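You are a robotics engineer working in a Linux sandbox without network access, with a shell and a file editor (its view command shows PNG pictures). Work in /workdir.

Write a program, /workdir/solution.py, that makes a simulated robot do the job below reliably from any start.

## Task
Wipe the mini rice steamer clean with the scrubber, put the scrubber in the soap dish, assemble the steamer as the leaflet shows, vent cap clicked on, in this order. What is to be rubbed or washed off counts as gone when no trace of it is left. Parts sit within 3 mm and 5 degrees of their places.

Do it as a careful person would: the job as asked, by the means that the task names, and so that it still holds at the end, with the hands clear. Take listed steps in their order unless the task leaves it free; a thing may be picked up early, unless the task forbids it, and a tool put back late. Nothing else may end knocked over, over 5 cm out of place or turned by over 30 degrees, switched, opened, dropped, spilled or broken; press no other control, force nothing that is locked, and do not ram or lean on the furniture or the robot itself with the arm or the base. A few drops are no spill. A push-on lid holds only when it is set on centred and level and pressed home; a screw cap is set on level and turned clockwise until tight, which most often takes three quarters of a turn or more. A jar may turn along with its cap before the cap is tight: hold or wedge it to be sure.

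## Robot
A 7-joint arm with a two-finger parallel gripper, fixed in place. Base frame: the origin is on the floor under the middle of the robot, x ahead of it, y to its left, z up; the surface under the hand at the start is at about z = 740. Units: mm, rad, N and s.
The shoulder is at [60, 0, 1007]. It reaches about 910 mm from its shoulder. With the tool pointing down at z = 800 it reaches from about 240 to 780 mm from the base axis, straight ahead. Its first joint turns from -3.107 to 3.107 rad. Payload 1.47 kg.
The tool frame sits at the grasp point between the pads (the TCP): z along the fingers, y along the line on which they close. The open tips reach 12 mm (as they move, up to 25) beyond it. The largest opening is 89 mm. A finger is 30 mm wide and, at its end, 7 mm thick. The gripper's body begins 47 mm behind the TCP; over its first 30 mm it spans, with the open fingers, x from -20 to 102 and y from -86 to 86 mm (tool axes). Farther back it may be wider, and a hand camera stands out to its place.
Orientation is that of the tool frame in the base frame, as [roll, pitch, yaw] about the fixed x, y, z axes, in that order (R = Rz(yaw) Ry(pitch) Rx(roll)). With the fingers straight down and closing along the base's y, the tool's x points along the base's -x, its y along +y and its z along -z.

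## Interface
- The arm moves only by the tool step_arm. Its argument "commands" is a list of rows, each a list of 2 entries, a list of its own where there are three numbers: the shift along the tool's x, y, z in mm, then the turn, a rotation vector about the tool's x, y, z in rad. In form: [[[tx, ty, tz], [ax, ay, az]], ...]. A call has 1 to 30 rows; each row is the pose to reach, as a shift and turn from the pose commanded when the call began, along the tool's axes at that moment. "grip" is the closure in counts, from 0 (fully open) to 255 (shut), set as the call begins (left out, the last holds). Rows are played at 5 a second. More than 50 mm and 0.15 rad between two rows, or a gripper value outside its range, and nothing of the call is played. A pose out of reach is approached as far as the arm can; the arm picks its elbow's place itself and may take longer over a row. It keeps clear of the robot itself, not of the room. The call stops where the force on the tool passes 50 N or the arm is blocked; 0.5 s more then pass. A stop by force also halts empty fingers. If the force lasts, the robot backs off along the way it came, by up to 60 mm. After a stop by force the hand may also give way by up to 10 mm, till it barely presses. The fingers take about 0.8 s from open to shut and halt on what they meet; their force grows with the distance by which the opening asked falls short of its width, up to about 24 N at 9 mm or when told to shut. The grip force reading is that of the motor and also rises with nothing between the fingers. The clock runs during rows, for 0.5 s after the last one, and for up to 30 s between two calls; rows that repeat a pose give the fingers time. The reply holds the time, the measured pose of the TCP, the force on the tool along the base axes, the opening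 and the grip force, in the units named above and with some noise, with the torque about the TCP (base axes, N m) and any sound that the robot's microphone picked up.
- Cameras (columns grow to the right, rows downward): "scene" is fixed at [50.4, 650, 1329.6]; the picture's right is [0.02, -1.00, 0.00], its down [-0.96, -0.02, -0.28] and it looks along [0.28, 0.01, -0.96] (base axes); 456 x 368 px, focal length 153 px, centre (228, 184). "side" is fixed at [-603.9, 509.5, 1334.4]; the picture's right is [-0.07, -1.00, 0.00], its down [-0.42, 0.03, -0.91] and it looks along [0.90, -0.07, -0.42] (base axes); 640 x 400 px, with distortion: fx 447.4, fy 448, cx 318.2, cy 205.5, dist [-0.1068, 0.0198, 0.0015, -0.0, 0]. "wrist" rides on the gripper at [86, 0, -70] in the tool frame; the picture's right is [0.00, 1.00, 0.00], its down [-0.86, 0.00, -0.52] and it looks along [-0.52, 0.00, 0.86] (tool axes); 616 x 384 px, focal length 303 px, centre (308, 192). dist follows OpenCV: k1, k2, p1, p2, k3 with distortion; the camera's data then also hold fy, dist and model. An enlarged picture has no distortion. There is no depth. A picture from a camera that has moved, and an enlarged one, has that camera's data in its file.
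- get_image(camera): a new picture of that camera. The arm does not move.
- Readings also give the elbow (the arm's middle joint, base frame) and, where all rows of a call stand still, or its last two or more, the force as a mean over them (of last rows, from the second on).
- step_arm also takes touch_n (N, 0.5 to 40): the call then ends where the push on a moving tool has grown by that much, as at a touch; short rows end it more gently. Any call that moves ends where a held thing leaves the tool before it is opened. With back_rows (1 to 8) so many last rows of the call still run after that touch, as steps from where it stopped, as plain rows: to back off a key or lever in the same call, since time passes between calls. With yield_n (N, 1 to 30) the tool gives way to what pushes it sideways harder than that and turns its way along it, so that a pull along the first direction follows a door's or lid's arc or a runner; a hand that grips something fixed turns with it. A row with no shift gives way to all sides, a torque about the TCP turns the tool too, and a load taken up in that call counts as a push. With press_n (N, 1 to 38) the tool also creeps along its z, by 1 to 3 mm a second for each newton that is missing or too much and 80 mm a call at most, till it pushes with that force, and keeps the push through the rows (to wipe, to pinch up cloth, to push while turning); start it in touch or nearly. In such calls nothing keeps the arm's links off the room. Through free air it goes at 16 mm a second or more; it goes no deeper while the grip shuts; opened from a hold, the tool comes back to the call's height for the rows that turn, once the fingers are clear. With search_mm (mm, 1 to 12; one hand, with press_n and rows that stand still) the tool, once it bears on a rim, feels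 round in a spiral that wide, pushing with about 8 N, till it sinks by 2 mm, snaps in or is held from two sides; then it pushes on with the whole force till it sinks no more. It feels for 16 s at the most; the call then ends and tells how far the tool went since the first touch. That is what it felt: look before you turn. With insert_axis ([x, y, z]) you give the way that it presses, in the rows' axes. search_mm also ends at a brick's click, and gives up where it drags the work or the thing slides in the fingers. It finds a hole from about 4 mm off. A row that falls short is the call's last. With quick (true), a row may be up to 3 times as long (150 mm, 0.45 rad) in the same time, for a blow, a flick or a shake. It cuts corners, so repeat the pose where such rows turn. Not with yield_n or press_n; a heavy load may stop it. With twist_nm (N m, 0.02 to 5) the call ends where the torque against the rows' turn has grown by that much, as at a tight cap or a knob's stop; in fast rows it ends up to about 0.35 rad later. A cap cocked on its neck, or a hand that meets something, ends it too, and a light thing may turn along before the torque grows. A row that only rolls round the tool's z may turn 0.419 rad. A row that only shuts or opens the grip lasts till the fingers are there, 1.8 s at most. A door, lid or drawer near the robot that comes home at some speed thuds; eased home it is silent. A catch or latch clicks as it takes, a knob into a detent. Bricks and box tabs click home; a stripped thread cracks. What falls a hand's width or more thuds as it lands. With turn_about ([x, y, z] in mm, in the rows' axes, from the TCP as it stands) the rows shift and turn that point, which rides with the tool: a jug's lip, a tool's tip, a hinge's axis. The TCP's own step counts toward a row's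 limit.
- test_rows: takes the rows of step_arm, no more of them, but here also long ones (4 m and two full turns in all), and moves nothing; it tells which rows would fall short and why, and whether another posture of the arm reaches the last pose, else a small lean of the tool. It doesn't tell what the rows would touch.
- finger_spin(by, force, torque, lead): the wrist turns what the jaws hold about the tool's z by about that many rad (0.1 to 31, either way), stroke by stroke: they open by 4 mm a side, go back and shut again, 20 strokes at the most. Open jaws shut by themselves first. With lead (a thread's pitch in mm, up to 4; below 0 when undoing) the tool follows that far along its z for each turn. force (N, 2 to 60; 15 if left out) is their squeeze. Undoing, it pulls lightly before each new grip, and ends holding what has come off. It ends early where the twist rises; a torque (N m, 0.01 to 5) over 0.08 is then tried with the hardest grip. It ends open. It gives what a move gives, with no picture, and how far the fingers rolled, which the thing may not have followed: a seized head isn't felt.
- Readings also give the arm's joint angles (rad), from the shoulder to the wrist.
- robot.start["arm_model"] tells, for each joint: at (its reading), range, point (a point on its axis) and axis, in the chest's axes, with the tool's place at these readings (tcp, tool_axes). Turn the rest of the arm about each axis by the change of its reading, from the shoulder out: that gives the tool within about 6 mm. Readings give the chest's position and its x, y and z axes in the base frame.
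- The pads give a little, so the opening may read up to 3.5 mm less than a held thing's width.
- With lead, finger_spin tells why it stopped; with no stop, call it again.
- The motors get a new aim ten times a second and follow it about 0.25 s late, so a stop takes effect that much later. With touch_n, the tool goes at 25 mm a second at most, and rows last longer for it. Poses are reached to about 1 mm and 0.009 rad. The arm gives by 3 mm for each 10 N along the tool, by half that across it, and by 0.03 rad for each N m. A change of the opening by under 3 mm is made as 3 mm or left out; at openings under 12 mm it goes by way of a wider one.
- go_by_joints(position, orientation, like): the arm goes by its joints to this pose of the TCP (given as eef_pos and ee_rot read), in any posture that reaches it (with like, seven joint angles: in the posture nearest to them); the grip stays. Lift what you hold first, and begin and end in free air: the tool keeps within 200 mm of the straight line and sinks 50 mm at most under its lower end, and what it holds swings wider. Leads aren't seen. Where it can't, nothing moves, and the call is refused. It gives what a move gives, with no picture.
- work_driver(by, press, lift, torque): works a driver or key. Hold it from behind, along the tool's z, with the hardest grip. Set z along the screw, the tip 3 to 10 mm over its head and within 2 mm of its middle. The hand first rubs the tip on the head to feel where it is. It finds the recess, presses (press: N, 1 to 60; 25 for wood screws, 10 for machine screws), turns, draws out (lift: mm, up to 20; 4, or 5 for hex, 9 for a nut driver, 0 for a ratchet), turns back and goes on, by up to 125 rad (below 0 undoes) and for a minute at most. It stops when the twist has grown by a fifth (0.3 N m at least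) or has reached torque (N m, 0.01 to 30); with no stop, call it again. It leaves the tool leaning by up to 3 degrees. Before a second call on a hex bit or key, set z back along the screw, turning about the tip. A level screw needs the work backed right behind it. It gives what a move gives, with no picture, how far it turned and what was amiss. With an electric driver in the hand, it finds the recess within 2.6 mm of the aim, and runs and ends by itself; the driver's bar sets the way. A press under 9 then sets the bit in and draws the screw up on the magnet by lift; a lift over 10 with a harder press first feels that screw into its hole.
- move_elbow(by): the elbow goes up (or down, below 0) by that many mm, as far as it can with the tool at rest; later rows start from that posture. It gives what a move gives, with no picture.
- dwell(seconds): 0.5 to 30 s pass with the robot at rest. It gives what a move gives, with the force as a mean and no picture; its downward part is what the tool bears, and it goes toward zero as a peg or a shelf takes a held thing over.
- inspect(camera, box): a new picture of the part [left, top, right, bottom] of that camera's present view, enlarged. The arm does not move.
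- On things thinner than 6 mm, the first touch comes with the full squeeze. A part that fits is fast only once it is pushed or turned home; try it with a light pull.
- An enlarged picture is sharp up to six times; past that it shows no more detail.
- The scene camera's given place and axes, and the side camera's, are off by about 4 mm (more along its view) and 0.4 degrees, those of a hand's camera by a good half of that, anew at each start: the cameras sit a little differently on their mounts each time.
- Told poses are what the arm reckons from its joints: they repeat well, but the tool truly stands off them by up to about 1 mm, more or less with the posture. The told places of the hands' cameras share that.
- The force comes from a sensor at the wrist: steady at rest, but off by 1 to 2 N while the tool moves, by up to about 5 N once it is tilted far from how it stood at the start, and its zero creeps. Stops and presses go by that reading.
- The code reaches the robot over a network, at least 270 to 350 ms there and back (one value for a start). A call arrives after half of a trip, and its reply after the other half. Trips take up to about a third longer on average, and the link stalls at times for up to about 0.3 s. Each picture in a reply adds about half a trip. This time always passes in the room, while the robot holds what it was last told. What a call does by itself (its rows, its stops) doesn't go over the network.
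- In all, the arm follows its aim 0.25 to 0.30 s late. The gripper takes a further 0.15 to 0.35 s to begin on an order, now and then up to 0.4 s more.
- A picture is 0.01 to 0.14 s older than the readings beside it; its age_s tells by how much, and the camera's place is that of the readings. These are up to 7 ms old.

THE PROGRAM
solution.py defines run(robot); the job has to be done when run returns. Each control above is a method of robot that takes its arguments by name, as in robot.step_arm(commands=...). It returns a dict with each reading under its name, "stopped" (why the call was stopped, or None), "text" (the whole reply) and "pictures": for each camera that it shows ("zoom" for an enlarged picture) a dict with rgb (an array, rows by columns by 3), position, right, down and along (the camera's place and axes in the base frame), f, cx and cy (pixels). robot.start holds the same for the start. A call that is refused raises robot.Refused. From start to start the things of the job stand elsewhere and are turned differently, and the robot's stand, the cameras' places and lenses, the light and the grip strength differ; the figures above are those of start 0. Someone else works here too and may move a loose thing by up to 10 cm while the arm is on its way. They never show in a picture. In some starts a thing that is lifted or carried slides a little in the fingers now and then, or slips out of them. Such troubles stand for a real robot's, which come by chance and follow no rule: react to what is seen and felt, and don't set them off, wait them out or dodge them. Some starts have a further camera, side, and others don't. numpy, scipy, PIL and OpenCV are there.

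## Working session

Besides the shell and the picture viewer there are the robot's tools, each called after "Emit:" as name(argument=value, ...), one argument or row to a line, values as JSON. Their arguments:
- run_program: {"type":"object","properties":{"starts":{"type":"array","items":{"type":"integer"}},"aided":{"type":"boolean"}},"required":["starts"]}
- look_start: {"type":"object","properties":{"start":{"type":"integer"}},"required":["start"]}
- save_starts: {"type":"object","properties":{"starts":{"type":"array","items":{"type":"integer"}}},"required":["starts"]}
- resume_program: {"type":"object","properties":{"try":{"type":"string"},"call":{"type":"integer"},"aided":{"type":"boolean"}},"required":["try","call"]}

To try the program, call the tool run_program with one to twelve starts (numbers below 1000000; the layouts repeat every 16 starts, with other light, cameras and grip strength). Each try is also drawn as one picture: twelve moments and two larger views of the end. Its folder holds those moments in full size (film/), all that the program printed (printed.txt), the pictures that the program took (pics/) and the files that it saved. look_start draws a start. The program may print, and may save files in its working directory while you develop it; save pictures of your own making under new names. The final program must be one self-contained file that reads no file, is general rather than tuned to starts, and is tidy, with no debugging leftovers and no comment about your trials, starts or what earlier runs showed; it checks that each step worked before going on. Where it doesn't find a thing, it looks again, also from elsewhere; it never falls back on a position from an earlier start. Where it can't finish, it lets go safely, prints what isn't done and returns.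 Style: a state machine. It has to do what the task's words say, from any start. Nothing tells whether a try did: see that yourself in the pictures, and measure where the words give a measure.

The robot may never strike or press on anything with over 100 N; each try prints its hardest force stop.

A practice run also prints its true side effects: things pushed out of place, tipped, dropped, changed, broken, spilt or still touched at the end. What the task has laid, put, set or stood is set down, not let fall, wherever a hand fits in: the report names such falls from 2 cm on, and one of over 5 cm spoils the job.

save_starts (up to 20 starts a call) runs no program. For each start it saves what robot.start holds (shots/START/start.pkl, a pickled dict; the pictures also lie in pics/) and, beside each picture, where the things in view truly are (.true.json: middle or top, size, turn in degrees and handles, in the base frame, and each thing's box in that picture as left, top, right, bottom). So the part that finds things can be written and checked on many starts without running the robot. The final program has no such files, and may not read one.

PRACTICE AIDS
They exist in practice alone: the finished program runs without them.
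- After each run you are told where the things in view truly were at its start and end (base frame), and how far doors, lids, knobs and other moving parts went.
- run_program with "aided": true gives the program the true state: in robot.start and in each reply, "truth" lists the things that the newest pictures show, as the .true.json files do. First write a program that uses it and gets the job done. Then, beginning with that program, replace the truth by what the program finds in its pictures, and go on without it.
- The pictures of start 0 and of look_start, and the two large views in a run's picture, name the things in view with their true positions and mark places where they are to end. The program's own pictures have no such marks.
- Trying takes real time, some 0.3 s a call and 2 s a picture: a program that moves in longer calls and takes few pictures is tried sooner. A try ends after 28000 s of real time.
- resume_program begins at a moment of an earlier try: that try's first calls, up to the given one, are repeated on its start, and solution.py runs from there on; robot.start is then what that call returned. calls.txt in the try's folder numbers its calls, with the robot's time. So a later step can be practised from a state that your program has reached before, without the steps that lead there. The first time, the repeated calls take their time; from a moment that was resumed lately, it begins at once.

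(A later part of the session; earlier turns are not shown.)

```bash
cd /workdir && ls && wc -l src/*.py dev/*.py && cat mk.sh && cat src/10_geometry.py src/20_shapes.py
```

```text
__pycache__
dev
log.txt
mk.sh
pics
runs
shots
solution.py
src
start0
v
   106 src/10_geometry.py
   232 src/20_shapes.py
   322 src/30_vision.py
   225 src/40_arm.py
   177 src/50_plan.py
   345 src/60_job.py
    66 dev/base.py
    23 dev/c1.py
    15 dev/c2.py
    42 dev/e1.py
    34 dev/e2.py
    31 dev/e3.py
    43 dev/e4.py
    39 dev/hooks.py
    41 dev/kin.py
    19 dev/logged.py
    20 dev/m1.py
     9 dev/m2.py
    12 dev/m3.py
    57 dev/m4.py
    25 dev/m5.py
    12 dev/m6.py
    56 dev/m7.py
    71 dev/meas.py
    17 dev/mont.py
    13 dev/p1.py
    23 dev/vt.py
  2075 total
#!/bin/bash
cd /workdir
if [ "$1" = final ]; then cat src/*.py > solution.py; else cat src/*.py dev/logged.py dev/hooks.py $@ > solution.py; fi
python -m py_compile solution.py && python -m pyflakes solution.py 2>/dev/null | grep -v -i "redefin\|imported but" ; true
import collections
import dataclasses
import enum
import functools

import cv2
import numpy as np
from scipy.spatial import ConvexHull
from scipy.spatial.transform import Rotation

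# ---------------------------------------------------------------------------------------
# Geometry. Lengths are in mm, angles in rad, and a pose is a 4 x 4 matrix.
# ---------------------------------------------------------------------------------------

PI = np.pi
UP = np.array([0.0, 0.0, 1.0])


def wrap(angle):
    return (angle + PI) % (2 * PI) - PI


def unit(v):
    return v / np.maximum(np.linalg.norm(v, axis=-1, keepdims=True), 1e-9)


def heading(v):
    return np.arctan2(v[1], v[0])


def level(angle):
    """The level unit vector with that heading."""
    return np.array([np.cos(angle), np.sin(angle), 0.0])


def pose(position=(0, 0, 0), turn=(0, 0, 0)):
    T = np.eye(4)
    T[:3, :3] = Rotation.from_rotvec(turn).as_matrix()
    T[:3, 3] = position
    return T


def upright(position, yaw=0.0):
    return pose(position, UP * yaw)


def inverse(T):
    out = np.eye(4)
    out[:3, :3] = T[:3, :3].T
    out[:3, 3] = -T[:3, :3].T @ T[:3, 3]
    return out


def apply(T, points):
    return np.asarray(points, float) @ T[:3, :3].T + T[:3, 3]


def turn_of(T):
    return Rotation.from_matrix(T[:3, :3]).as_rotvec()


def shifted(T, by):
    return pose(by) @ T


def raised(T, by):
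    return shifted(T, UP * by)


def yaw_of(T):
    return heading(T[:3, 0])


def tilt_of(T):
    return np.arccos(np.clip(T[2, 2], -1, 1))


def swing(a, b):
    """The shortest turn that takes the unit vector a to b."""
    axis = np.cross(a, b)
    return unit(axis) * np.arctan2(np.linalg.norm(axis), a @ b)


def tool_pose(position, yaw, lean=(0, 0, 0)):
    """Fingers down and the camera's side toward yaw, then turned by the level vector lean."""
    return pose(position, lean) @ pose(turn=UP * yaw) @ pose(turn=(PI, 0, 0))


def lean_and_yaw(tool):
    lean = swing(-UP, tool[:3, 2])
    return lean, yaw_of(pose(turn=-lean) @ tool)


def lean_toward(direction, angle):
    """The lean that points the fingers toward that heading by that angle."""
    return np.cross(level(direction), UP) * angle


def distance(a, b):
    return np.linalg.norm(a[:3, 3] - b[:3, 3])


def angle_between(a, b):
    return np.linalg.norm(turn_of(inverse(a) @ b))


# ---------------------------------------------------------------------------------------
# The shapes of the things. Each has its origin in the middle of its foot, z up.
# ---------------------------------------------------------------------------------------

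def circle(radius, z, at=(0, 0)):
    angles = np.linspace(0, 2 * PI, 72 if radius > 30 else 36, endpoint=False)
    return np.c_[at[0] + radius * np.cos(angles), at[1] + radius * np.sin(angles),
                 np.full(len(angles), z)]


def lathe(*profile, at=(0, 0)):
    """The points of a round body, from its (radius, z) pairs."""
    return np.vstack([circle(radius, z, at) for radius, z in profile])


def rectangle(x0, x1, y0, y1, z):
    return np.array([[x0, y0, z], [x1, y0, z], [x1, y1, z], [x0, y1, z]], float)


def block(x0, x1, y0, y1, z0, z1):
    return np.vstack([rectangle(x0, x1, y0, y1, z0), rectangle(x0, x1, y0, y1, z1)])


def rounded(half_x, half_y, radius, z):
    points = circle(radius, z)
    quadrant = np.sign(np.roll(points, -1, 0) + points)[:, :2]
    points[:, :2] += quadrant * [half_x - radius, half_y - radius]
    return points


def slab(half_outline, z0, z1):
    """A flat piece that is symmetric about the x axis."""
    return np.array([[x, side * y, z] for x, y in half_outline for side in (1, -1)
                     for z in (z0, z1)], float)


def ball(centre, radius):
    rings = [(radius * np.cos(a), radius * np.sin(a)) for a in np.radians(range(-75, 90, 30))]
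    return lathe(*rings)[::3] + centre


class Solid:
    """A convex body. If opaque it hides what lies behind it; if outlined its outline shows."""

    def __init__(self, *points, outlined=True, opaque=True):
        points = np.vstack(points)
        hull = ConvexHull(points)
        self.points, self.faces = points[hull.vertices], points[hull.simplices]
        self.planes = np.unique(hull.equations.round(4), axis=0)
        self.outlined, self.opaque = outlined, opaque

    def hides(self, points, eye, margin):
        """Which points cannot be seen from eye, with the body grown by margin."""
        if not self.opaque:
            return np.zeros(len(points), bool)
        a = points @ self.planes[:, :3].T + self.planes[:, 3] - margin
        b = self.planes[:, :3] @ eye + self.planes[:, 3] - margin
        t = a / np.where(np.abs(a - b) < 1e-9, 1e-9, a - b)
        enter = np.where(a > b, t, 0).max(axis=1)
        leave = np.where(a < b, t, 1).min(axis=1)
        return np.maximum(enter, 0) < np.minimum(leave, 1)

    def distances(self, points):
        return (points @ self.planes[:, :3].T + self.planes[:, 3]).max(axis=1)

    def skin(self):
        """Points all over the surface, some 6 mm apart."""
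        a, b, c = self.faces.transpose(1, 0, 2)
        areas = np.linalg.norm(np.cross(b - a, c - a), axis=1) / 2
        chance = np.random.default_rng(0)
        chosen = chance.choice(len(areas), int(areas.sum() / 36), p=areas / areas.sum())
        weights = chance.dirichlet(np.ones(3), len(chosen))
        return np.vstack([self.points, np.einsum('nk,nkx->nx', weights, self.faces[chosen])])


def bulk(*points):
    """A body whose outline is too soft or too faint to go by."""
    return Solid(*points, outlined=False)


def wall(inner, outer, z0, z1):
    """A ring wall, in convex pieces."""
    rings = [circle(radius, z)[::6] for radius in (inner / np.cos(PI / 12), outer) for z in (z0, z1)]
    return [bulk(*[ring[[i - 1, i]] for ring in rings]) for i in range(12)]


class Rim:
    """A sharp closed edge. With a window, it shows only through that other loop.
    bright is 1 or -1 where its inner side is the brighter or the darker one."""

    def __init__(self, points, bright=0, window=None):
        self.points, self.bright, self.window = points, bright, window


class Shape:
    """spots: for each colour, points that show it. symmetry: how often the shape repeats in a
    turn (0: round). shade: what a change of brightness counts at its edges, beside one of hue.
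    hollow: the radius of the opening in its top."""

    def __init__(self, name, solids, rims=(), spots=None, symmetry=0, shade=0.5, hollow=0):
        self.name, self.solids, self.rims, self.hollow = name, solids, rims, hollow
        self.spots = {colour: np.array(points, float) for colour, points in (spots or {}).items()}
        self.symmetry, self.shade = symmetry, shade
        self.points = np.vstack([solid.points for solid in solids])
        self.radius = np.hypot(self.points[:, 0], self.points[:, 1]).max()
        self.height = self.points[:, 2].max()
        self.size = max(self.radius, self.height / 2)
        self.middle = UP * self.height / 2

    def skin(self):
        points = np.vstack([solid.skin() for solid in self.solids if solid.opaque])
        return points[np.hypot(points[:, 0], points[:, 1]) >= self.hollow]


DECK_Z, PLATE_Z = 120.5, 45.2
WELL_RADIUS, PLATE_RADIUS = 69.5, 55.8

# The steamer's x points to the pocket for the drip cup, its y to the fork for the lid's tab.
STEAMER = Shape(
    'steamer',
    [bulk(lathe((80, 6), (91, 30), (91, DECK_Z - 1))),
     bulk(block(89, 124.3, -29.8, 29.8, 55.5, 78.7)),
     bulk(block(-30, 30, -99, -85, 25, 85)),
     Solid(block(-118.5, -94, -19.5, 19.5, 53.3, 55.5)),
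     Solid(block(-102.3, -98.9, -10.8, 10.8, 55.5, 87.9), rectangle(-101.5, -100.5, -6.2, 6.2, 96.1)),
     bulk(block(-18.5, -13, 93.3, 106, 112, 138)), bulk(block(13, 18.5, 93.3, 106, 112, 138))],
    [Rim(circle(WELL_RADIUS, DECK_Z), -1), Rim(circle(91.7, 126.1)),
     Rim(rectangle(-18.5, -15.9, 93.3, 106, 143.2), 1), Rim(rectangle(15.9, 18.5, 93.3, 106, 143.2), 1),
     Rim(rectangle(94.1, 121.7, -27, 27, 78.7), -1), Rim(rectangle(85, 124.3, -29.8, 29.8, 78.7), 1)],
    {'cream': circle(79, DECK_Z)[::6], 'dark': circle(64, DECK_Z)[::6]},
    symmetry=1, shade=0.8, hollow=WELL_RADIUS)

SCRUBBER = Shape(
    'scrubber',
    [Solid(lathe((8, 86.5), (11.8, 91.9), (11.8, 124.6), (8.1, 129.3))),
     Solid(lathe((8, 26), (8, 87.5))),
     Solid(lathe((22.7, 0), (22.9, 13), (22.9, 18.7), (8, 30)))],
    spots={'green': [(0, 0, z) for z in (35, 65, 100, 115, 128)]}, shade=0.25)

DISH = Shape(
    'soap dish', [Solid(rounded(52.5, 32.1, 16.5, 0), rounded(55, 35.1, 16.5, 12.4))],
    spots={'yellow': [(x, y, 6) for x in (-40, 0, 40) for y in (-20, 20)]}, symmetry=2, shade=0.2)

POT = Shape(
    'pot', [bulk(lathe((58, 0), (67, 9), (67, 84))), Solid(lathe((73.6, 84.1), (73.6, 86.4)))],
    [Rim(circle(64.8, 86.4), -1)],
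    {'dark': lathe((69, 86.4), (50, 86.4), (25, 86.4))[::9]}, shade=0.8, hollow=64.8)

BASKET = Shape(
    'basket', [Solid(lathe((72.8, 31.9), (72.8, 34.4))), bulk(lathe((50, 0), (62, 32)))],
    [Rim(circle(60.4, 34.4), -1), Rim(circle(7.9, 34.4), 1)],
    {'white': np.vstack([circle(66.5, 34.4)[::6], [(0, 0, 34.4)]])}, shade=0.8, hollow=60.4)

RING = Shape(
    'sealing ring',
    [Solid(lathe((83.7, 0), (85.4, 1.7), (85.4, 14.4), (83.7, 16.1)), opaque=False),
     *wall(77, 84.5, 1, 15)],
    [Rim(circle(76.2, 14), window=circle(76.3, 1.8)), Rim(circle(76.2, 1.8), window=circle(76.3, 14))],
    {'orange': circle(80.8, 14)[::6]}, shade=0.2)

# The lid's y points to its tab.
SOCKET = (0, 41.9)
LID = Shape(
    'lid',
    [Solid(lathe((92, 5.2), (91.7, 15.5), (89, 20.2), (82, 24), (70, 27), (40, 30.5), (5, 31.5))),
     Solid(block(-11.6, 11.6, 88, 105.2, 5.8, 12.8)),
     bulk(*[ball((x, -9, z), 6.5) for x, z in ((-24, 56.5), (24, 56.5), (-31, 49), (31, 49),
                                               (-33.5, 33), (33.5, 33))]),
     bulk(lathe((14.3, 28), (14.3, 40.3), at=SOCKET))],
    [Rim(circle(11.5, 40.6, SOCKET), -1), Rim(circle(14.3, 40.6, SOCKET), 1)],
    {'cream': lathe((80, 24), (58, 28))[::6]}, symmetry=1, shade=0.7)

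VALVE = Shape(
    'valve', [Solid(lathe((7.8, 0), (9.22, 1.4), (9.22, 19.3), (7.9, 20.6)))],
    spots={'red': [(0, 0, 10), (3, 0, 18), (-3, 0, 18)]}, shade=0.2)

CAP = Shape(
    'vent cap', [Solid(lathe((18.9, 0), (18.9, 26.6)))], [Rim(circle(18.9, 26.6))],
    {'grey': circle(15, 26.6)[::6]})

CUP = Shape(
    'drip cup', [Solid(rounded(12.1, 25, 4.3, 0), rounded(12.8, 25.6, 4.3, 47))],
    spots={'teal': [(0, y, z) for y in (-16, 0, 16) for z in (15, 32)]}, symmetry=2, shade=0.3)

# The holder's x points to its channel, which takes the steamer's rail.
HOLDER = Shape(
    'paddle holder',
    [Solid(block(-11.6, 3.15, -29.8, 29.8, 0, 54.4)),
     bulk(block(3.15, 11.1, 12.2, 14.9, 0, 54.4)), Solid(block(8.25, 11.1, 5.5, 14.9, 0, 54.4)),
     bulk(block(3.15, 11.1, -14.9, -12.2, 0, 54.4)), Solid(block(8.25, 11.1, -14.9, -5.5, 0, 54.4))],
    [Rim(rectangle(-8.9, 0.25, -27, 27, 54.4), -1), Rim(rectangle(-11.6, 3.15, -29.8, 29.8, 54.4), 1),
     Rim(rectangle(8.25, 11.1, 5.5, 14.9, 54.4), 1), Rim(rectangle(8.25, 11.1, -14.9, -5.5, 54.4), 1)],
    {'slate': [(-4, y, z) for y in (-20, 0, 20) for z in (30, 52)]}, symmetry=1, shade=0.7)

# The paddle lies flat, with its x toward the end of the handle.
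PADDLE = Shape(
    'paddle',
    [Solid(slab([(-80, 13.7), (-78.5, 17.9), (-75, 21.6), (-70, 24.7), (-23, 24.7), (-17, 19.5),
                 (-6, 8.4)], 4.2, 8.6)),
     Solid(slab([(-7.3, 7.7), (71, 9.5), (76, 8), (79, 4.6)], 1, 12.2))],
    spots={'white': [(-65, 0, 8), (-45, 14, 8), (-45, -14, 8), (-25, 0, 8), (10, 0, 11),
                     (40, 0, 11), (68, 0, 11)]}, symmetry=1)


def fingertip(gap):
    """How far the fingers reach beyond the TCP at an opening."""
    return 25 - 13 * (max(gap - 15, 0) / 74) ** 2.3


@functools.cache
def hand(gap, whole=True):
    """The gripper in the tool's frame, or its fingers alone."""
    tip, y = fingertip(gap), gap / 2
    knuckle_y, knuckle_z = 53 + 0.39 * gap, -35 - 0.38 * gap
    solids = []
    for side in ([1, 1, 1], [1, -1, 1]):
        solids += [
            bulk(block(-15, 15, y, y + 6.5, tip - 42, tip) * side),
            bulk(rectangle(-15, 15, y + 1, y + 12.5, tip - 10) * side,
                 rectangle(-15, 15, y + 1, y + 14, tip - 30) * side),
            bulk(rectangle(-15, 15, y + 1, y + 14, tip - 30) * side,
                 block(-15, 15, y + 2, y + 22, tip - 50, tip - 38) * side),
            bulk(rectangle(-9, 9, y + 2, y + 22, tip - 38) * side, rectangle(-9, 9, 20, 50, -75) * side,
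                 block(-9, 9, knuckle_y - 5, knuckle_y, knuckle_z - 8, knuckle_z + 5) * side)]
    if whole:
        solids += [bulk(rectangle(-24, 24, -51, 51, -47), block(-45, 45, -60, 60, -260, -160)),
                   bulk(block(-54, -25, -18, 18, -122, -80)),
                   bulk(block(72, 108, -14, 14, -100, -60), rectangle(30, 40, -5, 5, -130))]
    return Shape('hand', solids)
```

```bash
cd /workdir && cat src/00* 2>/dev/null; cat src/30_vision.py
```

```text
# ---------------------------------------------------------------------------------------
# Seeing: a shape's edges are projected into a picture and drawn onto the edges there.
# ---------------------------------------------------------------------------------------

# log(red / green), log(blue / green), the spread round them, the least and most brightness
COLOURS = {
    'green': (-0.65, -0.52, 0.35, 30, 999), 'yellow': (0.16, -0.90, 0.35, 70, 999),
    'orange': (0.64, -0.45, 0.38, 60, 999), 'red': (0.95, -0.04, 0.42, 45, 999),
    'teal': (-0.40, 0.18, 0.17, 45, 200), 'cream': (0.04, -0.15, 0.09, 115, 999),
    'white': (0.00, -0.06, 0.08, 110, 999), 'grey': (-0.04, 0.01, 0.12, 55, 190),
    'slate': (-0.04, 0.02, 0.16, 15, 190), 'dark': (0.00, -0.03, 0.20, 0, 105),
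    'blue': (-0.38, 0.46, 0.22, 35, 999), 'wood': (0.15, -0.32, 0.13, 45, 999)}


def hues(rgb):
    log = np.log(rgb + 5)
    return np.stack([log[..., 0] - log[..., 1], log[..., 2] - log[..., 1]], axis=-1)


def likeness(rgb, colour):
    """From 0 to 1: how well each pixel matches the named colour."""
    red, blue, spread, dimmest, brightest = COLOURS[colour]
    away = np.linalg.norm(hues(rgb) - np.float32([red, blue]), axis=-1) / spread
    value = rgb.max(axis=-1)
    return np.clip(2.2 - 1.7 * away, 0, 1) * (value >= dimmest) * (value <= brightest)


def white_balance(rgb):
    """Gains for red, green and blue that give the table its usual colour."""
    rgb = cv2.blur(rgb.astype(np.float32), (5, 5))
    seen, wood = hues(rgb)[rgb.max(axis=-1) > 50], np.array(COLOURS['wood'][:2])
    found = wood
    for within in (0.22, 0.12, 0.08):
        near = np.linalg.norm(seen - found, axis=1) < within
        if near.mean() > 0.05:
            found = np.median(seen[near], axis=0)
    red, blue = np.exp(wood - found)
    return np.float32([red, 1, blue])


class View:
    """A picture, its camera's pose, and the (shape, pose) pairs known to be in the way."""

    def __init__(self, picture, camera, gains=1.0, screens=()):
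        self.rgb = cv2.GaussianBlur(picture['rgb'].astype(np.float32), (0, 0), 0.8) * gains
        self.camera, self.screens = camera, list(screens)
        self.focal = picture['f']
        self.centre = np.array([picture['cx'], picture['cy']]) - 0.5

    def project(self, points):
        local = apply(inverse(self.camera), points)
        depth = np.maximum(local[..., 2], 1.0)
        return local[..., :2] / depth[..., None] * self.focal + self.centre, depth

    def on_plane(self, pixels, z):
        rays = np.c_[(np.atleast_2d(pixels) - self.centre) / self.focal,
                     np.ones(len(np.atleast_2d(pixels)))] @ self.camera[:3, :3].T
        eye = self.camera[:3, 3]
        return eye + rays * ((z - eye[2]) / np.minimum(rays[:, 2:], -1e-3))

    def shows(self, points, margin=1.5):
        pixels, depth = self.project(points)
        seen = (depth > 25) & (pixels > 3).all(1) & (pixels < np.array(self.rgb.shape[1::-1]) - 4).all(1)
        for shape, where in self.screens:
            local = inverse(where)
            for solid in shape.solids:
                seen &= ~solid.hides(apply(local, points), apply(local, self.camera[:3, 3]), margin)
        return seen

    def sample(self, pixels, image=None):
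        pixels = pixels.astype(np.float32)
        return cv2.remap(self.rgb if image is None else image, pixels[..., 0], pixels[..., 1],
                         cv2.INTER_LINEAR, borderMode=cv2.BORDER_REPLICATE)


def channels(rgb, shade):
    """Brightness, red against green and blue against both."""
    return rgb @ np.array([[shade / 3, 0.7, -0.35], [shade / 3, -0.7, -0.35],
                           [shade / 3, 0, 0.7]], np.float32)


def along_loop(loop, spacing):
    """Evenly spaced points on a closed line, and its direction at each."""
    steps = np.roll(loop, -1, 0) - loop
    lengths = np.linalg.norm(steps, axis=1)
    ends = np.cumsum(lengths)
    count = max(16, int(ends[-1] / spacing))
    at = (np.arange(count) + 0.5) * ends[-1] / count
    i = np.searchsorted(ends, at)
    directions = unit(steps[i])
    return loop[i] + directions * (at - ends[i] + lengths[i])[:, None], directions


def inside(polygon, pixels):
    polygon = polygon.astype(np.float32)
    return np.array([cv2.pointPolygonTest(polygon, (float(u), float(v)), False) >= 0
                     for u, v in pixels])


def edges(shape, where, view, spacing=None):
    """The shape's edge points that the view should show, their directions and their signs."""
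    spacing = spacing or shape.size / 18
    eye = apply(inverse(where), view.camera[:3, 3])
    parts = []
    for solid in shape.solids:
        pixels, depth = view.project(apply(where, solid.points))
        if solid.outlined and depth.min() > 5:
            order = cv2.convexHull(pixels.astype(np.float32), returnPoints=False)[:, 0]
            parts.append((*along_loop(solid.points[order], spacing), 0, None))
    parts += [(*along_loop(rim.points, spacing), rim.bright, rim.window) for rim in shape.rims]
    found = [np.zeros((0, 7))]
    for points, directions, bright, window in parts:
        if window is None:
            seen = np.ones(len(points), bool)
            for solid in shape.solids:
                seen &= ~solid.hides(points, eye, -0.35)
        else:
            seen = inside(view.project(apply(where, window))[0],
                          view.project(apply(where, points))[0])
        found.append(np.c_[points, directions, np.full(len(points), bright)][seen])
    found = np.vstack(found)
    found = found[view.shows(apply(where, found[:, :3]))]
    return found[:, :3], found[:, 3:6], found[:, 6]


def normals_in(view, where, points, directions):
    """The pixels of edge points, their depths, and the normals that point out of a rim."""
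    pixels, depth = view.project(apply(where, points))
    tangents = unit(view.project(apply(where, points + 0.1 * directions))[0] - pixels)
    return pixels, depth, tangents[:, ::-1] * [-1, 1]


def match(shape, where, view, reach):
    """Finds the picture's edge within reach of each of the shape's edge points.
    Gives the points, the pixels found, the normals, and which were found at all."""
    points, directions, bright = edges(shape, where, view)
    if len(points) < 8:
        return np.zeros((0, 3)), np.zeros((0, 2)), np.zeros((0, 2)), np.zeros(0, bool)
    pixels, depth, normals = normals_in(view, where, points, directions)
    span = max(2.5, reach * view.focal / np.median(depth))
    offsets = np.arange(-np.ceil(span) - 1.5, np.ceil(span) + 1.6, 0.5)
    across = pixels[:, None] + normals[:, None] * offsets[:, None]
    aside = normals[:, None, ::-1] * [1, -1]
    profile = channels(sum(view.sample(across + k * aside) for k in (-1.5, 0, 1.5)) / 3, shape.shade)
    slope = (profile[:, 4:] - profile[:, :-4]) / 2
    strength = np.linalg.norm(slope, axis=2) * (slope[..., 0] * bright[:, None] <= 0)
    before, here, after = strength[:, :-2], strength[:, 1:-1], strength[:, 2:]
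    offsets = offsets[3:-3]
    worth = np.sqrt(here) * ((here > before) & (here >= after) & (here > 2.0)) \
        * np.exp(-0.7 * (offsets / span) ** 2)
    pick = (np.arange(len(points)), worth.argmax(axis=1))
    a, b, c = before[pick], here[pick], after[pick]
    offset = offsets[pick[1]] + 0.25 * (a - c) / np.minimum(a - 2 * b + c, -1e-6)
    found = worth[pick] > 0
    return points, pixels + normals * np.where(found, offset, 0)[:, None], normals, found


class Fit:
    """A pose with the share of the edge points that agree with it, and their number."""

    def __init__(self, where, share, count):
        self.pose, self.share, self.count = where, share, count

    def good(self, share=0.6):
        return self.share >= share and self.count >= 25


def misses(view, where, points, targets, normals):
    """How far each point lies from its edge, in mm at the point."""
    pixels, depth = view.project(apply(where, points))
    return ((pixels - targets) * normals).sum(1) * depth / view.focal


def all_misses(views, where, matches):
    return np.concatenate([misses(view, where, points[found], targets[found], normals[found])
                           for view, (points, targets, normals, found) in zip(views, matches)])


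def adjust(residuals, spread, start, scale, worth=60):
    """Robust least squares for parameters that are expected within spread of zero.
    The residuals count as that many independent ones at most."""
    x, free = start.copy(), np.flatnonzero(spread)
    for _ in range(4):
        r = residuals(x)
        J = np.stack([(residuals(x + 1e-3 * spread * (np.arange(len(x)) == i)) - r) / 1e-3
                      for i in free], axis=1)
        weights = min(1, worth / max(len(r), 1)) / (scale ** 2 * (1 + (r / scale) ** 2) ** 2)
        x[free] -= spread[free] * np.linalg.solve(
            (J.T * weights) @ J + np.eye(len(free)), (J.T * weights) @ r + x[free] / spread[free])
    return x


def fit(shape, guess, views, spread, reach, pivot=None):
    """Refines a pose. spread: how far it may shift along and turn about the pivot's axes."""
    pivot = upright(guess[:3, 3]) if pivot is None else pivot
    rest, spread = inverse(pivot) @ guess, np.array(spread, float)

    def placed(x):
        return pivot @ pose(x[:3], x[3:]) @ rest

    x = np.zeros(6)
    for within in [r for r in (reach, reach, reach / 2, reach / 4) if r > 1.2] + [1.2, 0.8]:
        matches = [match(shape, placed(x), view, within) for view in views]
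        x = adjust(lambda y: all_misses(views, placed(y), matches), spread, x, max(0.35, within / 2.5))
    count = sum(len(m[0]) for m in matches)
    grain = max(np.linalg.norm(view.camera[:3, 3] - placed(x)[:3, 3]) / view.focal for view in views)
    agreeing = (np.abs(all_misses(views, placed(x), matches)) < 0.4 + 0.7 * grain).sum()
    return Fit(placed(x), agreeing / max(count, 1), count)


def turned(where, yaw):
    """The pose turned about the vertical through its own origin."""
    return upright(where[:3, 3], yaw) @ shifted(where, -where[:3, 3])


def scan(shape, guess, view, reach, yaws):
    """For each of yaws, the best pose within reach of a guess; the best of them first."""
    pixel = view.project(apply(guess, shape.middle))[1] / view.focal
    step = max(reach / 8, pixel, 1.0)
    image = cv2.GaussianBlur(channels(view.rgb, shape.shade), (0, 0), 0.6 * step / pixel)
    slopes = [cv2.Sobel(image, cv2.CV_32F, *axis) * (step / pixel / 8) for axis in ((1, 0), (0, 1))]
    grid = np.arange(-(reach // step), reach // step + 1) * step
    shifts = np.stack(np.meshgrid(grid, grid, [0.0]), axis=-1).reshape(-1, 3)
    ranked = [(-1, guess)]
    for yaw in yaws:
        where = turned(guess, yaw)
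        points, directions, _ = edges(shape, where, view, min(shape.size / 9, 5))
        if len(points) < 8:
            continue
        normals = normals_in(view, where, points, directions)[2].astype(np.float32)
        pixels = view.project(apply(where, points) + shifts[:, None])[0]
        du, dv = (view.sample(pixels, s) for s in slopes)
        nu, nv = normals[:, :1], normals[:, 1:]
        across = np.linalg.norm(du * nu + dv * nv, axis=2)
        along = np.linalg.norm(du * nv - dv * nu, axis=2)
        scores = (np.tanh(np.maximum(across - along, 0) / 10) - 0.25).sum(axis=1)
        ranked.append((scores.max(), shifted(where, shifts[scores.argmax()])))
    return [where for _, where in sorted(ranked, key=lambda pair: -pair[0])]


def colour_share(shape, where, view):
    """How well the shape's spots show their colours."""
    share = 1.0
    for colour, spots in shape.spots.items():
        spots = apply(where, spots)
        spots = spots[view.shows(spots, 0)]
        share *= likeness(view.sample(view.project(spots)[0][None]), colour).mean() if len(spots) else 0
    return share


def candidates(shape, rest, view, z):
    """Places at height z where the colours are those of the shape, with bare ground round it."""
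    height, width = view.rgb.shape[:2]
    corners = view.on_plane([(0, 0), (width, 0), (0, height), (width, height)], z)
    low = np.maximum(corners.min(axis=0), view.camera[:3, 3] - 600)
    high = np.minimum(corners.max(axis=0), view.camera[:3, 3] + 600)
    grid = np.stack(np.meshgrid(np.arange(low[0], high[0], 4), np.arange(low[1], high[1], 4), [z]),
                    axis=-1).reshape(-1, 3)
    images = {colour: likeness(view.rgb, colour).astype(np.float32)
              for colour in (*shape.spots, 'wood', 'blue')}
    ground = np.maximum(images['wood'], images['blue'])

    def shown(image, places, offsets):
        pixels = view.project(places[:, None] + offsets)[0]
        within = ((pixels > 0) & (pixels < [width, height])).all(axis=2)
        return within * np.vstack([view.sample(pixels[i:i + 30000], image)
                                   for i in range(0, len(pixels), 30000)])

    points = apply(rest, shape.points)
    sides = circle(1, 0)[::3]
    outline = points[(points @ sides.T).argmax(axis=0)] * [1, 1, 0] + 7 * sides
    found = [np.zeros((0, 5))]
    for yaw in np.arange(24) * PI / 12 if shape.radius < 85 and not looks_round(shape, rest) else [0]:
        turn, places, scores = upright((0, 0, 0), yaw), grid, np.ones(len(grid))
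        for colour, spots in shape.spots.items():
            if len(places):
                scores = scores * shown(images[colour], places, apply(turn @ rest, spots)).mean(axis=1)
                places, scores = places[scores > 0.45], scores[scores > 0.45]
        if len(places):
            bare = np.maximum(*[shown(ground, places, apply(turn, outline) + UP * level_z)
                                for level_z in (0, points[:, 2].max())])
            found.append(np.c_[scores ** 2 * bare.mean(axis=1), places, np.full(len(places), yaw)])
    found, best = np.vstack(found), []
    while len(best) < 3 and len(found) and found[:, 0].max() > 0.15:
        _, *place, yaw = found[found[:, 0].argmax()]
        best.append(upright(place, yaw) @ rest)
        found = found[np.linalg.norm(found[:, 1:4] - place, axis=1) > max(shape.size, 25)]
    return best


def looks_round(shape, rest):
    return shape.symmetry == 0 and tilt_of(rest) < 0.1


def share_in_view(shape, where, view):
    return view.shows(apply(where, shape.skin[::5]), 0).mean()


def fit_resting(shape, guess, view, reach):
    """Fits a shape that rests as the guess does, within reach of it but turned any way."""
    spread = (8, 8, 2.5, 0, 0, 0)
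    if looks_round(shape, guess):
        return fit(shape, scan(shape, guess, view, reach, [0])[0], [view], spread, 3)
    count = 36
    if shape.radius > 85:  # round but for small marks, so its middle can be found first
        guess = fit(shape, scan(shape, guess, view, reach, [0])[0], [view], spread, 3).pose
        reach, count = 0, 120
    starts = []
    for where in scan(shape, guess, view, reach, np.arange(count) * 2 * PI / count):
        if len(starts) < 3 and all(angle_between(where, other) > 0.5 for other in starts):
            starts.append(where)
    fits = [fit(shape, where, [view], spread[:5] + (0.15,), 3) for where in starts]
    return max(fits, key=lambda found: (found.share - 0.5) * found.count)


def detect(shape, rest, view, z):
    """The fits of a shape that rests in that way at about height z, anywhere in the view."""
    fits = [fit_resting(shape, guess, view, 10) for guess in candidates(shape, rest, view, z)]
    return [found for found in fits if found.good(0.7) and colour_share(shape, found.pose, view) > 0.6
            and share_in_view(shape, found.pose, view) > 0.85]
```

```bash
cd /workdir && cat src/40_arm.py src/50_plan.py
```

```text
# ---------------------------------------------------------------------------------------
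# The arm
# ---------------------------------------------------------------------------------------

class Chain:
    """The arm's joints, to tell which poses it reaches and in what posture."""

    def __init__(self, start):
        model = start['arm_model']
        chest = np.eye(4)
        chest[:3, :3], chest[:3, 3] = np.transpose(start['chest axes']), start['chest position']
        self.at = np.array(model['at'])
        self.low, self.high = np.transpose(model['range'])
        self.low[3], self.low[5] = 0.6, -0.3  # never stretched out, the wrist never bent back
        self.points = apply(chest, model['point'])
        self.axes = unit(np.array(model['axis']) @ chest[:3, :3].T)
        self.tool = chest @ pose(model['tcp'],
                                 Rotation.from_matrix(np.transpose(model['tool_axes'])).as_rotvec())
        self.shoulder = self.points[0]

    def azimuth(self, point):
        return heading(point - self.shoulder)

    def radius(self, point):
        return np.hypot(*(point - self.shoulder)[:2])

    def forward(self, joints):
        """The tool's pose and its Jacobian."""
        turns = Rotation.from_rotvec(self.axes * (joints - self.at)[:, None]).as_matrix()
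        T, points, axes = np.eye(4), np.zeros((7, 3)), np.zeros((7, 3))
        for i in range(7):
            points[i], axes[i] = apply(T, self.points[i]), T[:3, :3] @ self.axes[i]
            T[:3, 3] += T[:3, :3] @ (self.points[i] - turns[i] @ self.points[i])
            T[:3, :3] = T[:3, :3] @ turns[i]
        T = T @ self.tool
        return T, np.vstack([np.cross(axes, T[:3, 3] - points).T, axes.T])

    def solve(self, tool, joints, fixed):
        """Joint angles for a pose, from a first guess of which one joint stays as it is."""
        joints, free = np.array(joints, float), np.arange(7) != fixed
        scale = np.array([1, 1, 1, 250, 250, 250])
        for _ in range(40):
            T, J = self.forward(joints)
            miss = np.r_[tool[:3, 3] - T[:3, 3], turn_of(tool @ inverse(T))] * scale
            if np.abs(miss).max() < 0.3:
                return np.r_[joints[:6], wrap(joints[6])]
            J = J[:, free] * scale[:, None]
            step = J.T @ np.linalg.solve(J @ J.T + 10 * np.eye(6), miss)
            joints[free] += step * min(1, 0.4 / np.abs(step).max())
        return None

    def posture(self, tool, margin=0.0):
        """Joint angles for a pose, the elbow as upright as the wrist's range allows, or None."""
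        azimuth = self.azimuth(tool[:3, 3])
        joints = self.solve(tool, [azimuth, 0.1, 0, 1.7, 0, 1.35, azimuth - lean_and_yaw(tool)[1]], 2)
        limit = self.high[6] - 0.12
        if joints is not None and abs(joints[6]) > limit:
            joints = self.solve(tool, np.r_[joints[:6], np.sign(joints[6]) * limit], 6)
        if joints is None or np.minimum(joints - self.low, self.high - joints).min() < margin:
            return None
        return joints


class Trouble(Exception):
    """A step did not go as it should have."""


class Arm:
    OPEN = 88.9

    def __init__(self, robot):
        self.robot, self.chain = robot, Chain(robot.start)
        self.note(robot.start)

    def note(self, reply):
        """Keeps the readings, and tells whether the call ran to its end."""
        self.tool = pose(reply['eef_pos'], Rotation.from_euler('xyz', reply['ee_rot']).as_rotvec())
        self.joints, self.force = np.array(reply['joint angles']), np.array(reply['force'])
        self.gap, self.rested = reply['finger_gap'], False
        return not reply.get('stopped')

    def rest(self):
        if not self.rested:
            self.note(self.robot.dwell(seconds=0.5))
            self.rested = True

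    def is_at(self, target):
        return distance(self.tool, target) < 8 and angle_between(self.tool, target) < 0.04

    def play(self, poses, **options):
        """Goes through the poses, a row each. False if it was stopped or fell short."""
        for first in range(0, len(poses), 30):
            batch = poses[first:first + 30]
            local = [inverse(self.tool) @ T for T in batch]
            rows = [[T[:3, 3].tolist(), turn_of(T).tolist()] for T in local]
            if not (self.note(self.robot.step_arm(commands=rows, **options)) and self.is_at(batch[-1])):
                return False
        return True

    def slide(self, target, step=30.0, **options):
        """Goes along a straight line, by step mm in each row."""
        shift, turn = target[:3, 3] - self.tool[:3, 3], turn_of(inverse(self.tool) @ target)
        count = int(max(np.linalg.norm(shift) / step, np.linalg.norm(turn) / 0.09)) + 1
        return self.play([shifted(self.tool, shift * share) @ pose(turn=turn * share)
                          for share in np.arange(1, count + 1) / count], **options)

    def move(self, target, step=30.0):
        """A straight move through free air."""
        if not self.slide(target, step):
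            raise Trouble('the arm did not get through')

    def align(self, target):
        """A short move that is corrected till the readings agree with it."""
        for _ in range(3):
            if distance(self.tool, target) < 0.35 and angle_between(self.tool, target) < 0.004:
                return
            self.move(target, 10)
            self.rest()

    def arc(self, target, joints, step):
        """Poses that lead round the shoulder to the target, the wrist unwinding on the way."""
        ends = []
        for tool, roll in ((self.tool, self.joints[6]), (target, joints[6])):
            place, (lean, yaw) = tool[:3, 3], lean_and_yaw(tool)
            azimuth = self.chain.azimuth(place)
            ends.append(np.r_[azimuth, self.chain.radius(place), place[2],
                              azimuth - roll - wrap(azimuth - yaw - roll),
                              apply(upright((0, 0, 0), -yaw), lean)])
        change = ends[1] - ends[0]
        length = np.linalg.norm(change[:3] * [max(ends[0][1], ends[1][1]), 1, 1])
        count = int(max(length / step, (abs(change[3]) + np.linalg.norm(change[4:])) / 0.09)) + 1
        return [tool_pose(self.chain.shoulder * [1, 1, 0] + level(azimuth) * radius + UP * z,
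                          yaw, apply(upright((0, 0, 0), yaw), lean))
                for azimuth, radius, z, yaw, *lean
                in ends[0] + np.outer(np.arange(1, count + 1) / count, change)]

    def swing_to(self, target, step=35.0):
        """A long move through free air, which ends in about the planned posture."""
        joints = self.chain.posture(target)
        if joints is None:
            raise Trouble('a pose is out of reach')
        if abs(self.joints[2] * self.joints[1]) > 0.2:
            self.note(self.robot.move_elbow(by=150))
        if self.play(self.arc(target, joints, step)) and np.abs(joints - self.joints)[3:].max() < 0.3:
            return
        try:
            self.note(self.robot.go_by_joints(
                position=target[:3, 3].tolist(), like=joints.tolist(),
                orientation=Rotation.from_matrix(target[:3, :3]).as_euler('xyz').tolist()))
        except self.robot.Refused:
            pass
        if not self.is_at(target):
            raise Trouble('the arm did not get through')

    def set_gap(self, gap):
        counts = int(np.clip(round((self.OPEN - gap) / self.OPEN * 255), 0, 255))
        self.play([self.tool] * 4, grip=counts)


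def camera_pose(picture):
    T = np.eye(4)
    T[:3] = np.transpose([picture[key] for key in ('right', 'down', 'along', 'position')])
    return T


class Camera:
    """The camera on the wrist."""

    def __init__(self, robot, arm):
        self.robot, self.arm, self.gains = robot, arm, 1.0
        self.blank = robot.start['pictures']['wrist']
        self.mount = inverse(arm.tool) @ camera_pose(self.blank)

    def view_of(self, picture, screens):
        fingers = (hand(round(self.arm.gap), whole=False), self.arm.tool)
        return View(picture, self.arm.tool @ self.mount, self.gains, [fingers, *screens])

    def wide(self, screens=(), balance=False):
        self.arm.rest()
        picture = self.robot.get_image(camera='wrist')['pictures']['wrist']
        if balance:
            self.gains = white_balance(picture['rgb'])
        return self.view_of(picture, screens)

    def close_up(self, points, margin, screens=()):
        """A picture enlarged to show the points, and margin mm round them."""
        self.arm.rest()
        frame = self.view_of(self.blank, ())
        pixels, depth = frame.project(points)
        size, border = np.array(frame.rgb.shape[1::-1]), (margin * frame.focal / depth)[:, None]
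        low = np.clip((pixels - border).min(axis=0), 0, size - 64)
        high = np.clip((pixels + border).max(axis=0), low + 64, size)
        if ((high - low) / size).max() > 0.85:
            return self.wide(screens)
        box = [int(edge) for edge in (*low, *high)]
        return self.view_of(self.robot.inspect(camera='wrist', box=box)['pictures']['zoom'], screens)

    def aim(self, point, away, yaw, lean):
        """The tool's pose that has the camera look at a point from so far away."""
        tool = tool_pose((0, 0, 0), yaw, lean_toward(yaw, lean))
        camera = tool @ self.mount
        return shifted(tool, point - away * camera[:3, 2] - camera[:3, 3])

    def calibrate(self, shape, guess, views):
        """Finds how the camera truly sits, from several views of one upright thing.
        Gives that thing's fit."""
        cameras = [view.camera for view in views]
        spread = np.array([1.5, 1.5, 2, 0.006, 0.006, 0.006, 8, 8, 3, 0.05])

        def placed(x):
            for view, camera in zip(views, cameras):
                view.camera = camera @ pose(x[:3], x[3:6])
            return shifted(turned(guess, x[9]), x[6:9])

        x = np.zeros(10)
        for within in (6, 4, 2, 1.2, 0.8):
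            matches = [match(shape, placed(x), view, within) for view in views]
            x = adjust(lambda y: all_misses(views, placed(y), matches), spread, x,
                       max(0.35, within / 2.5), 400)
        found = fit(shape, placed(x), views, (1, 1, 1, 0, 0, 0.01), 1)
        if found.good():
            self.mount = self.mount @ pose(x[:3], x[3:6])
        return found


# ---------------------------------------------------------------------------------------
# The parts: where the pads take each one, and where it goes
# ---------------------------------------------------------------------------------------

@dataclasses.dataclass(eq=False)
class Part:
    shape: Shape
    base: Shape          # the thing that takes it
    seat: np.ndarray     # its place in that thing's frame
    entry: float         # from how high over its place it can touch something
    pinch: tuple         # the point that the pads close on, along the part's y
    width: float         # the part's width there
    depth: float         # how far the pads reach below that point
    most_pitch: float = 0.5
    rolls: tuple = (0,)  # leans of the hand about the pads' level line that the part allows
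    drop: float = 0.0    # how far over its place the fingers meet something
    push: float = 0.0    # the force that takes it home

    @property
    def opening(self):
        return self.width + 20


PARTS = [
    Part(SCRUBBER, DISH, pose((0, 0, 4)), 10, (0, 0, 111), 23.6, 17),
    Part(POT, STEAMER, pose((0, 0, PLATE_Z)), 81, (0, 68.5, 85.2), 10.5, 8, most_pitch=0.2),
    Part(BASKET, POT, pose((0, 0, 54.5)), 32, (0, 0, 25), 15.8, 9),
    Part(RING, STEAMER, pose((0, 0, DECK_Z)), 15, (0, 80.2, 12.5), 10.5, 4, most_pitch=0.2, drop=5),
    Part(LID, STEAMER, pose((0, 0, 126)), 14, (0, -9, 56.5), 13, 12, rolls=(0, 0.2, -0.2, 0.38, -0.38)),
    Part(VALVE, LID, pose((*SOCKET, 24)), 17, (0, 0, 16.5), 18.4, 4, drop=4),
    Part(CAP, LID, pose((*SOCKET, 30)), 16, (0, 0, 18), 37.8, 9, push=30),
    Part(CUP, STEAMER, pose((107.9, 0, 57.5)), 22, (0, 0, 38), 51, 9),
    Part(HOLDER, STEAMER, pose((-106.4, 0, 55.5)), 41, (-4.2, 0, 45), 59.6, 10),
    Part(PADDLE, HOLDER, pose((-4.3, 0, 83), (0, -PI / 2, 0)), 52, (20, 0, 6.6), 16.5, 5, most_pitch=1.0)]


def grasp_pose(point, yaw, pitch, roll, depth, gap):
    """The tool's pose with the pads about a point, and their lowest corner depth below it."""
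    side, slant = (1 if pitch >= 0 else -1), max(abs(pitch), 1e-6)
    middle = (min(depth / np.tan(slant), 30 * np.cos(slant)) - depth * np.tan(slant)) / 2
    return (tool_pose(point, yaw) @ pose(turn=(roll, 0, 0))
            @ pose((-side * middle, 0, depth), (0, pitch, 0)) @ pose((side * 15, 0, -fingertip(gap))))


def lean_of(tool):
    return np.arccos(np.clip(-tool[2, 2], -1, 1))


def cheapest(options):
    return min(options, key=lambda option: option[0], default=(np.inf, None))


class World:
    """Where the things are, and which poses of the hand that leaves free."""

    def __init__(self, chain):
        self.chain, self.table_z = chain, 740.0
        self.poses = {}      # of the shapes that have been found and are not in the hand
        self.placed = []     # the parts that are in their places
        self.vacated = []    # (point, radius) of flat places where a part has stood
        self.area = None     # round the robot and the things; walls may stand beyond it

    def note_area(self):
        points = np.vstack([self.chain.shoulder + circle(150, 0)]
                           + [apply(where, shape.points) for shape, where in self.poses.items()])
        self.area = Solid(points * [1, 1, 0], points * [1, 1, 0] + UP * 3000)

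    def others(self, *shapes):
        return [(shape, where) for shape, where in self.poses.items() if shape not in shapes]

    def update(self, shape, where):
        """Notes a new pose; what sits on the thing goes with it."""
        for part in self.placed:
            if part.base is shape:
                self.update(part.shape, where @ inverse(self.poses[shape]) @ self.poses[part.shape])
        self.poses[shape] = where

    def top(self):
        return max([self.table_z + 150] + [apply(where, shape.points)[:, 2].max()
                                           for shape, where in self.poses.items()])

    def clearance(self, mover, at, *ignored):
        """The least distance from a shape at a pose to the other things, up to 30 mm."""
        least, local = 30.0, inverse(at)
        low, high = mover.points.min(axis=0) - least, mover.points.max(axis=0) + least
        for shape, where in self.others(*ignored):
            points = apply(local @ where, shape.skin)
            points = points[((points > low) & (points < high)).all(axis=1)]
            if len(points):
                least = min(least, *[solid.distances(points).min() for solid in mover.solids])
        return least

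    def cost(self, tool, gap, lift, *ignored):
        """How awkward it is to come down by lift to a pose. Infinite where it can't be done."""
        gripper = hand(round(gap))
        points = apply(tool, gripper.points)
        beyond = self.area.distances(points).max()
        if lean_of(tool) > 1.0 or beyond > 150 or points[:, 2].min() < self.table_z + 0.5:
            return np.inf
        high = self.chain.posture(raised(tool, lift), 0.04)
        low = high if high is None else self.chain.posture(tool, 0.04)
        if low is None:
            return np.inf
        room = min(self.clearance(gripper, raised(tool, by), *ignored) for by in (0, 20, 45))
        if room < 1:
            return np.inf
        return (4 * lean_of(tool) ** 2 + 0.05 * low[6] ** 2 + 3 * max(0, 1 - room / 15) ** 2
                + 3 * max(0, 0.9 - high[3]) + 4 * max(0, 0.3 - low[5]) + max(0, beyond / 50 - 1) ** 2)

    def grasps(self, part, where):
        """The tool's poses that would take the part at that pose, the most upright first."""
        found = []
        for turn in np.arange(24) * PI / 12 if part.shape.symmetry == 0 else [0]:
            frame = where @ upright((0, 0, 0), turn)
            if abs(frame[2, 1]) > 0.1:
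                continue
            point = apply(frame, part.pinch)
            depth = min(part.depth, point[2] - apply(where, part.shape.points)[:, 2].min() - 1.5)
            for side in (1, -1) if part.shape.symmetry or part.pinch[1] else (1,):
                yaw = heading(frame[:3, 1]) + side * PI / 2
                found += [grasp_pose(point, yaw, pitch, roll, depth, part.width)
                          for pitch in (0, 0.17, -0.17, 0.33, -0.33, 0.47, 0.7, 0.85, 0.98)
                          for roll in part.rolls if abs(pitch) <= part.most_pitch]
        return sorted(found, key=lean_of)

    def seats(self, part):
        """The poses of the part in its place, in the frame of its base."""
        count = part.shape.symmetry or 24
        if part.shape is PADDLE:
            return [part.seat @ pose(turn=(roll, 0, 0)) for roll in (0, PI)]
        return [part.seat @ upright((0, 0, 0), 2 * PI * k / count) for k in range(count)]

    def best_seat(self, part, held):
        """(cost, seat) for a part that has the pose held in the tool's frame."""
        options = []
        for seat in self.seats(part):
            goal = self.poses[part.base] @ seat
            tool = raised(goal, part.drop + 4) @ inverse(held)
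            cost = self.cost(tool, part.width + 10, part.entry + 20, part.shape)
            outward = (goal - self.poses[STEAMER])[:3, 3] * [1, 1, 0]
            if np.linalg.norm(outward) > 80 and outward @ tool[:3, 0] < 0:
                cost += 2  # the camera would be over the lid, and not see the place
            options.append((cost, seat))
        return cheapest(options)

    def best_grasp(self, part, where, then):
        """(cost, tool's pose) to take the part, with the cost of what then is done with it."""
        best, later = (np.inf, None), {}
        for tool in self.grasps(part, where):
            if 4 * lean_of(tool) ** 2 >= best[0]:
                break
            held = inverse(tool) @ where
            key = tuple(held[:3, 2 if part.shape.symmetry == 0 else 0:].round(2).flat)
            cost = later.get(key, 0)
            if cost < best[0]:
                cost += self.cost(tool, part.opening, 100, part.shape)
            if cost < best[0] and key not in later:
                later[key] = then(part, held)[0]
                cost += later[key]
            best = cheapest([best, (cost, tool)])
        return best

    def pauses(self, part):
        """(cost, pose) for free places from which the part could be taken to its own."""
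        options = []
        for point, radius in self.vacated:
            for yaw in np.arange(12) * PI / 6 if radius > part.shape.radius - 5 else []:
                where = upright(point, yaw)
                if self.clearance(part.shape, where, part.shape) > 15:
                    options.append((self.best_grasp(part, where, self.best_seat)[0], where))
        return sorted(options, key=lambda option: option[0])[:10]

    def best_pause(self, part, held, pauses):
        return cheapest([(cost + self.cost(where @ inverse(held), part.opening, 100, part.shape), where)
                         for cost, where in pauses])
```

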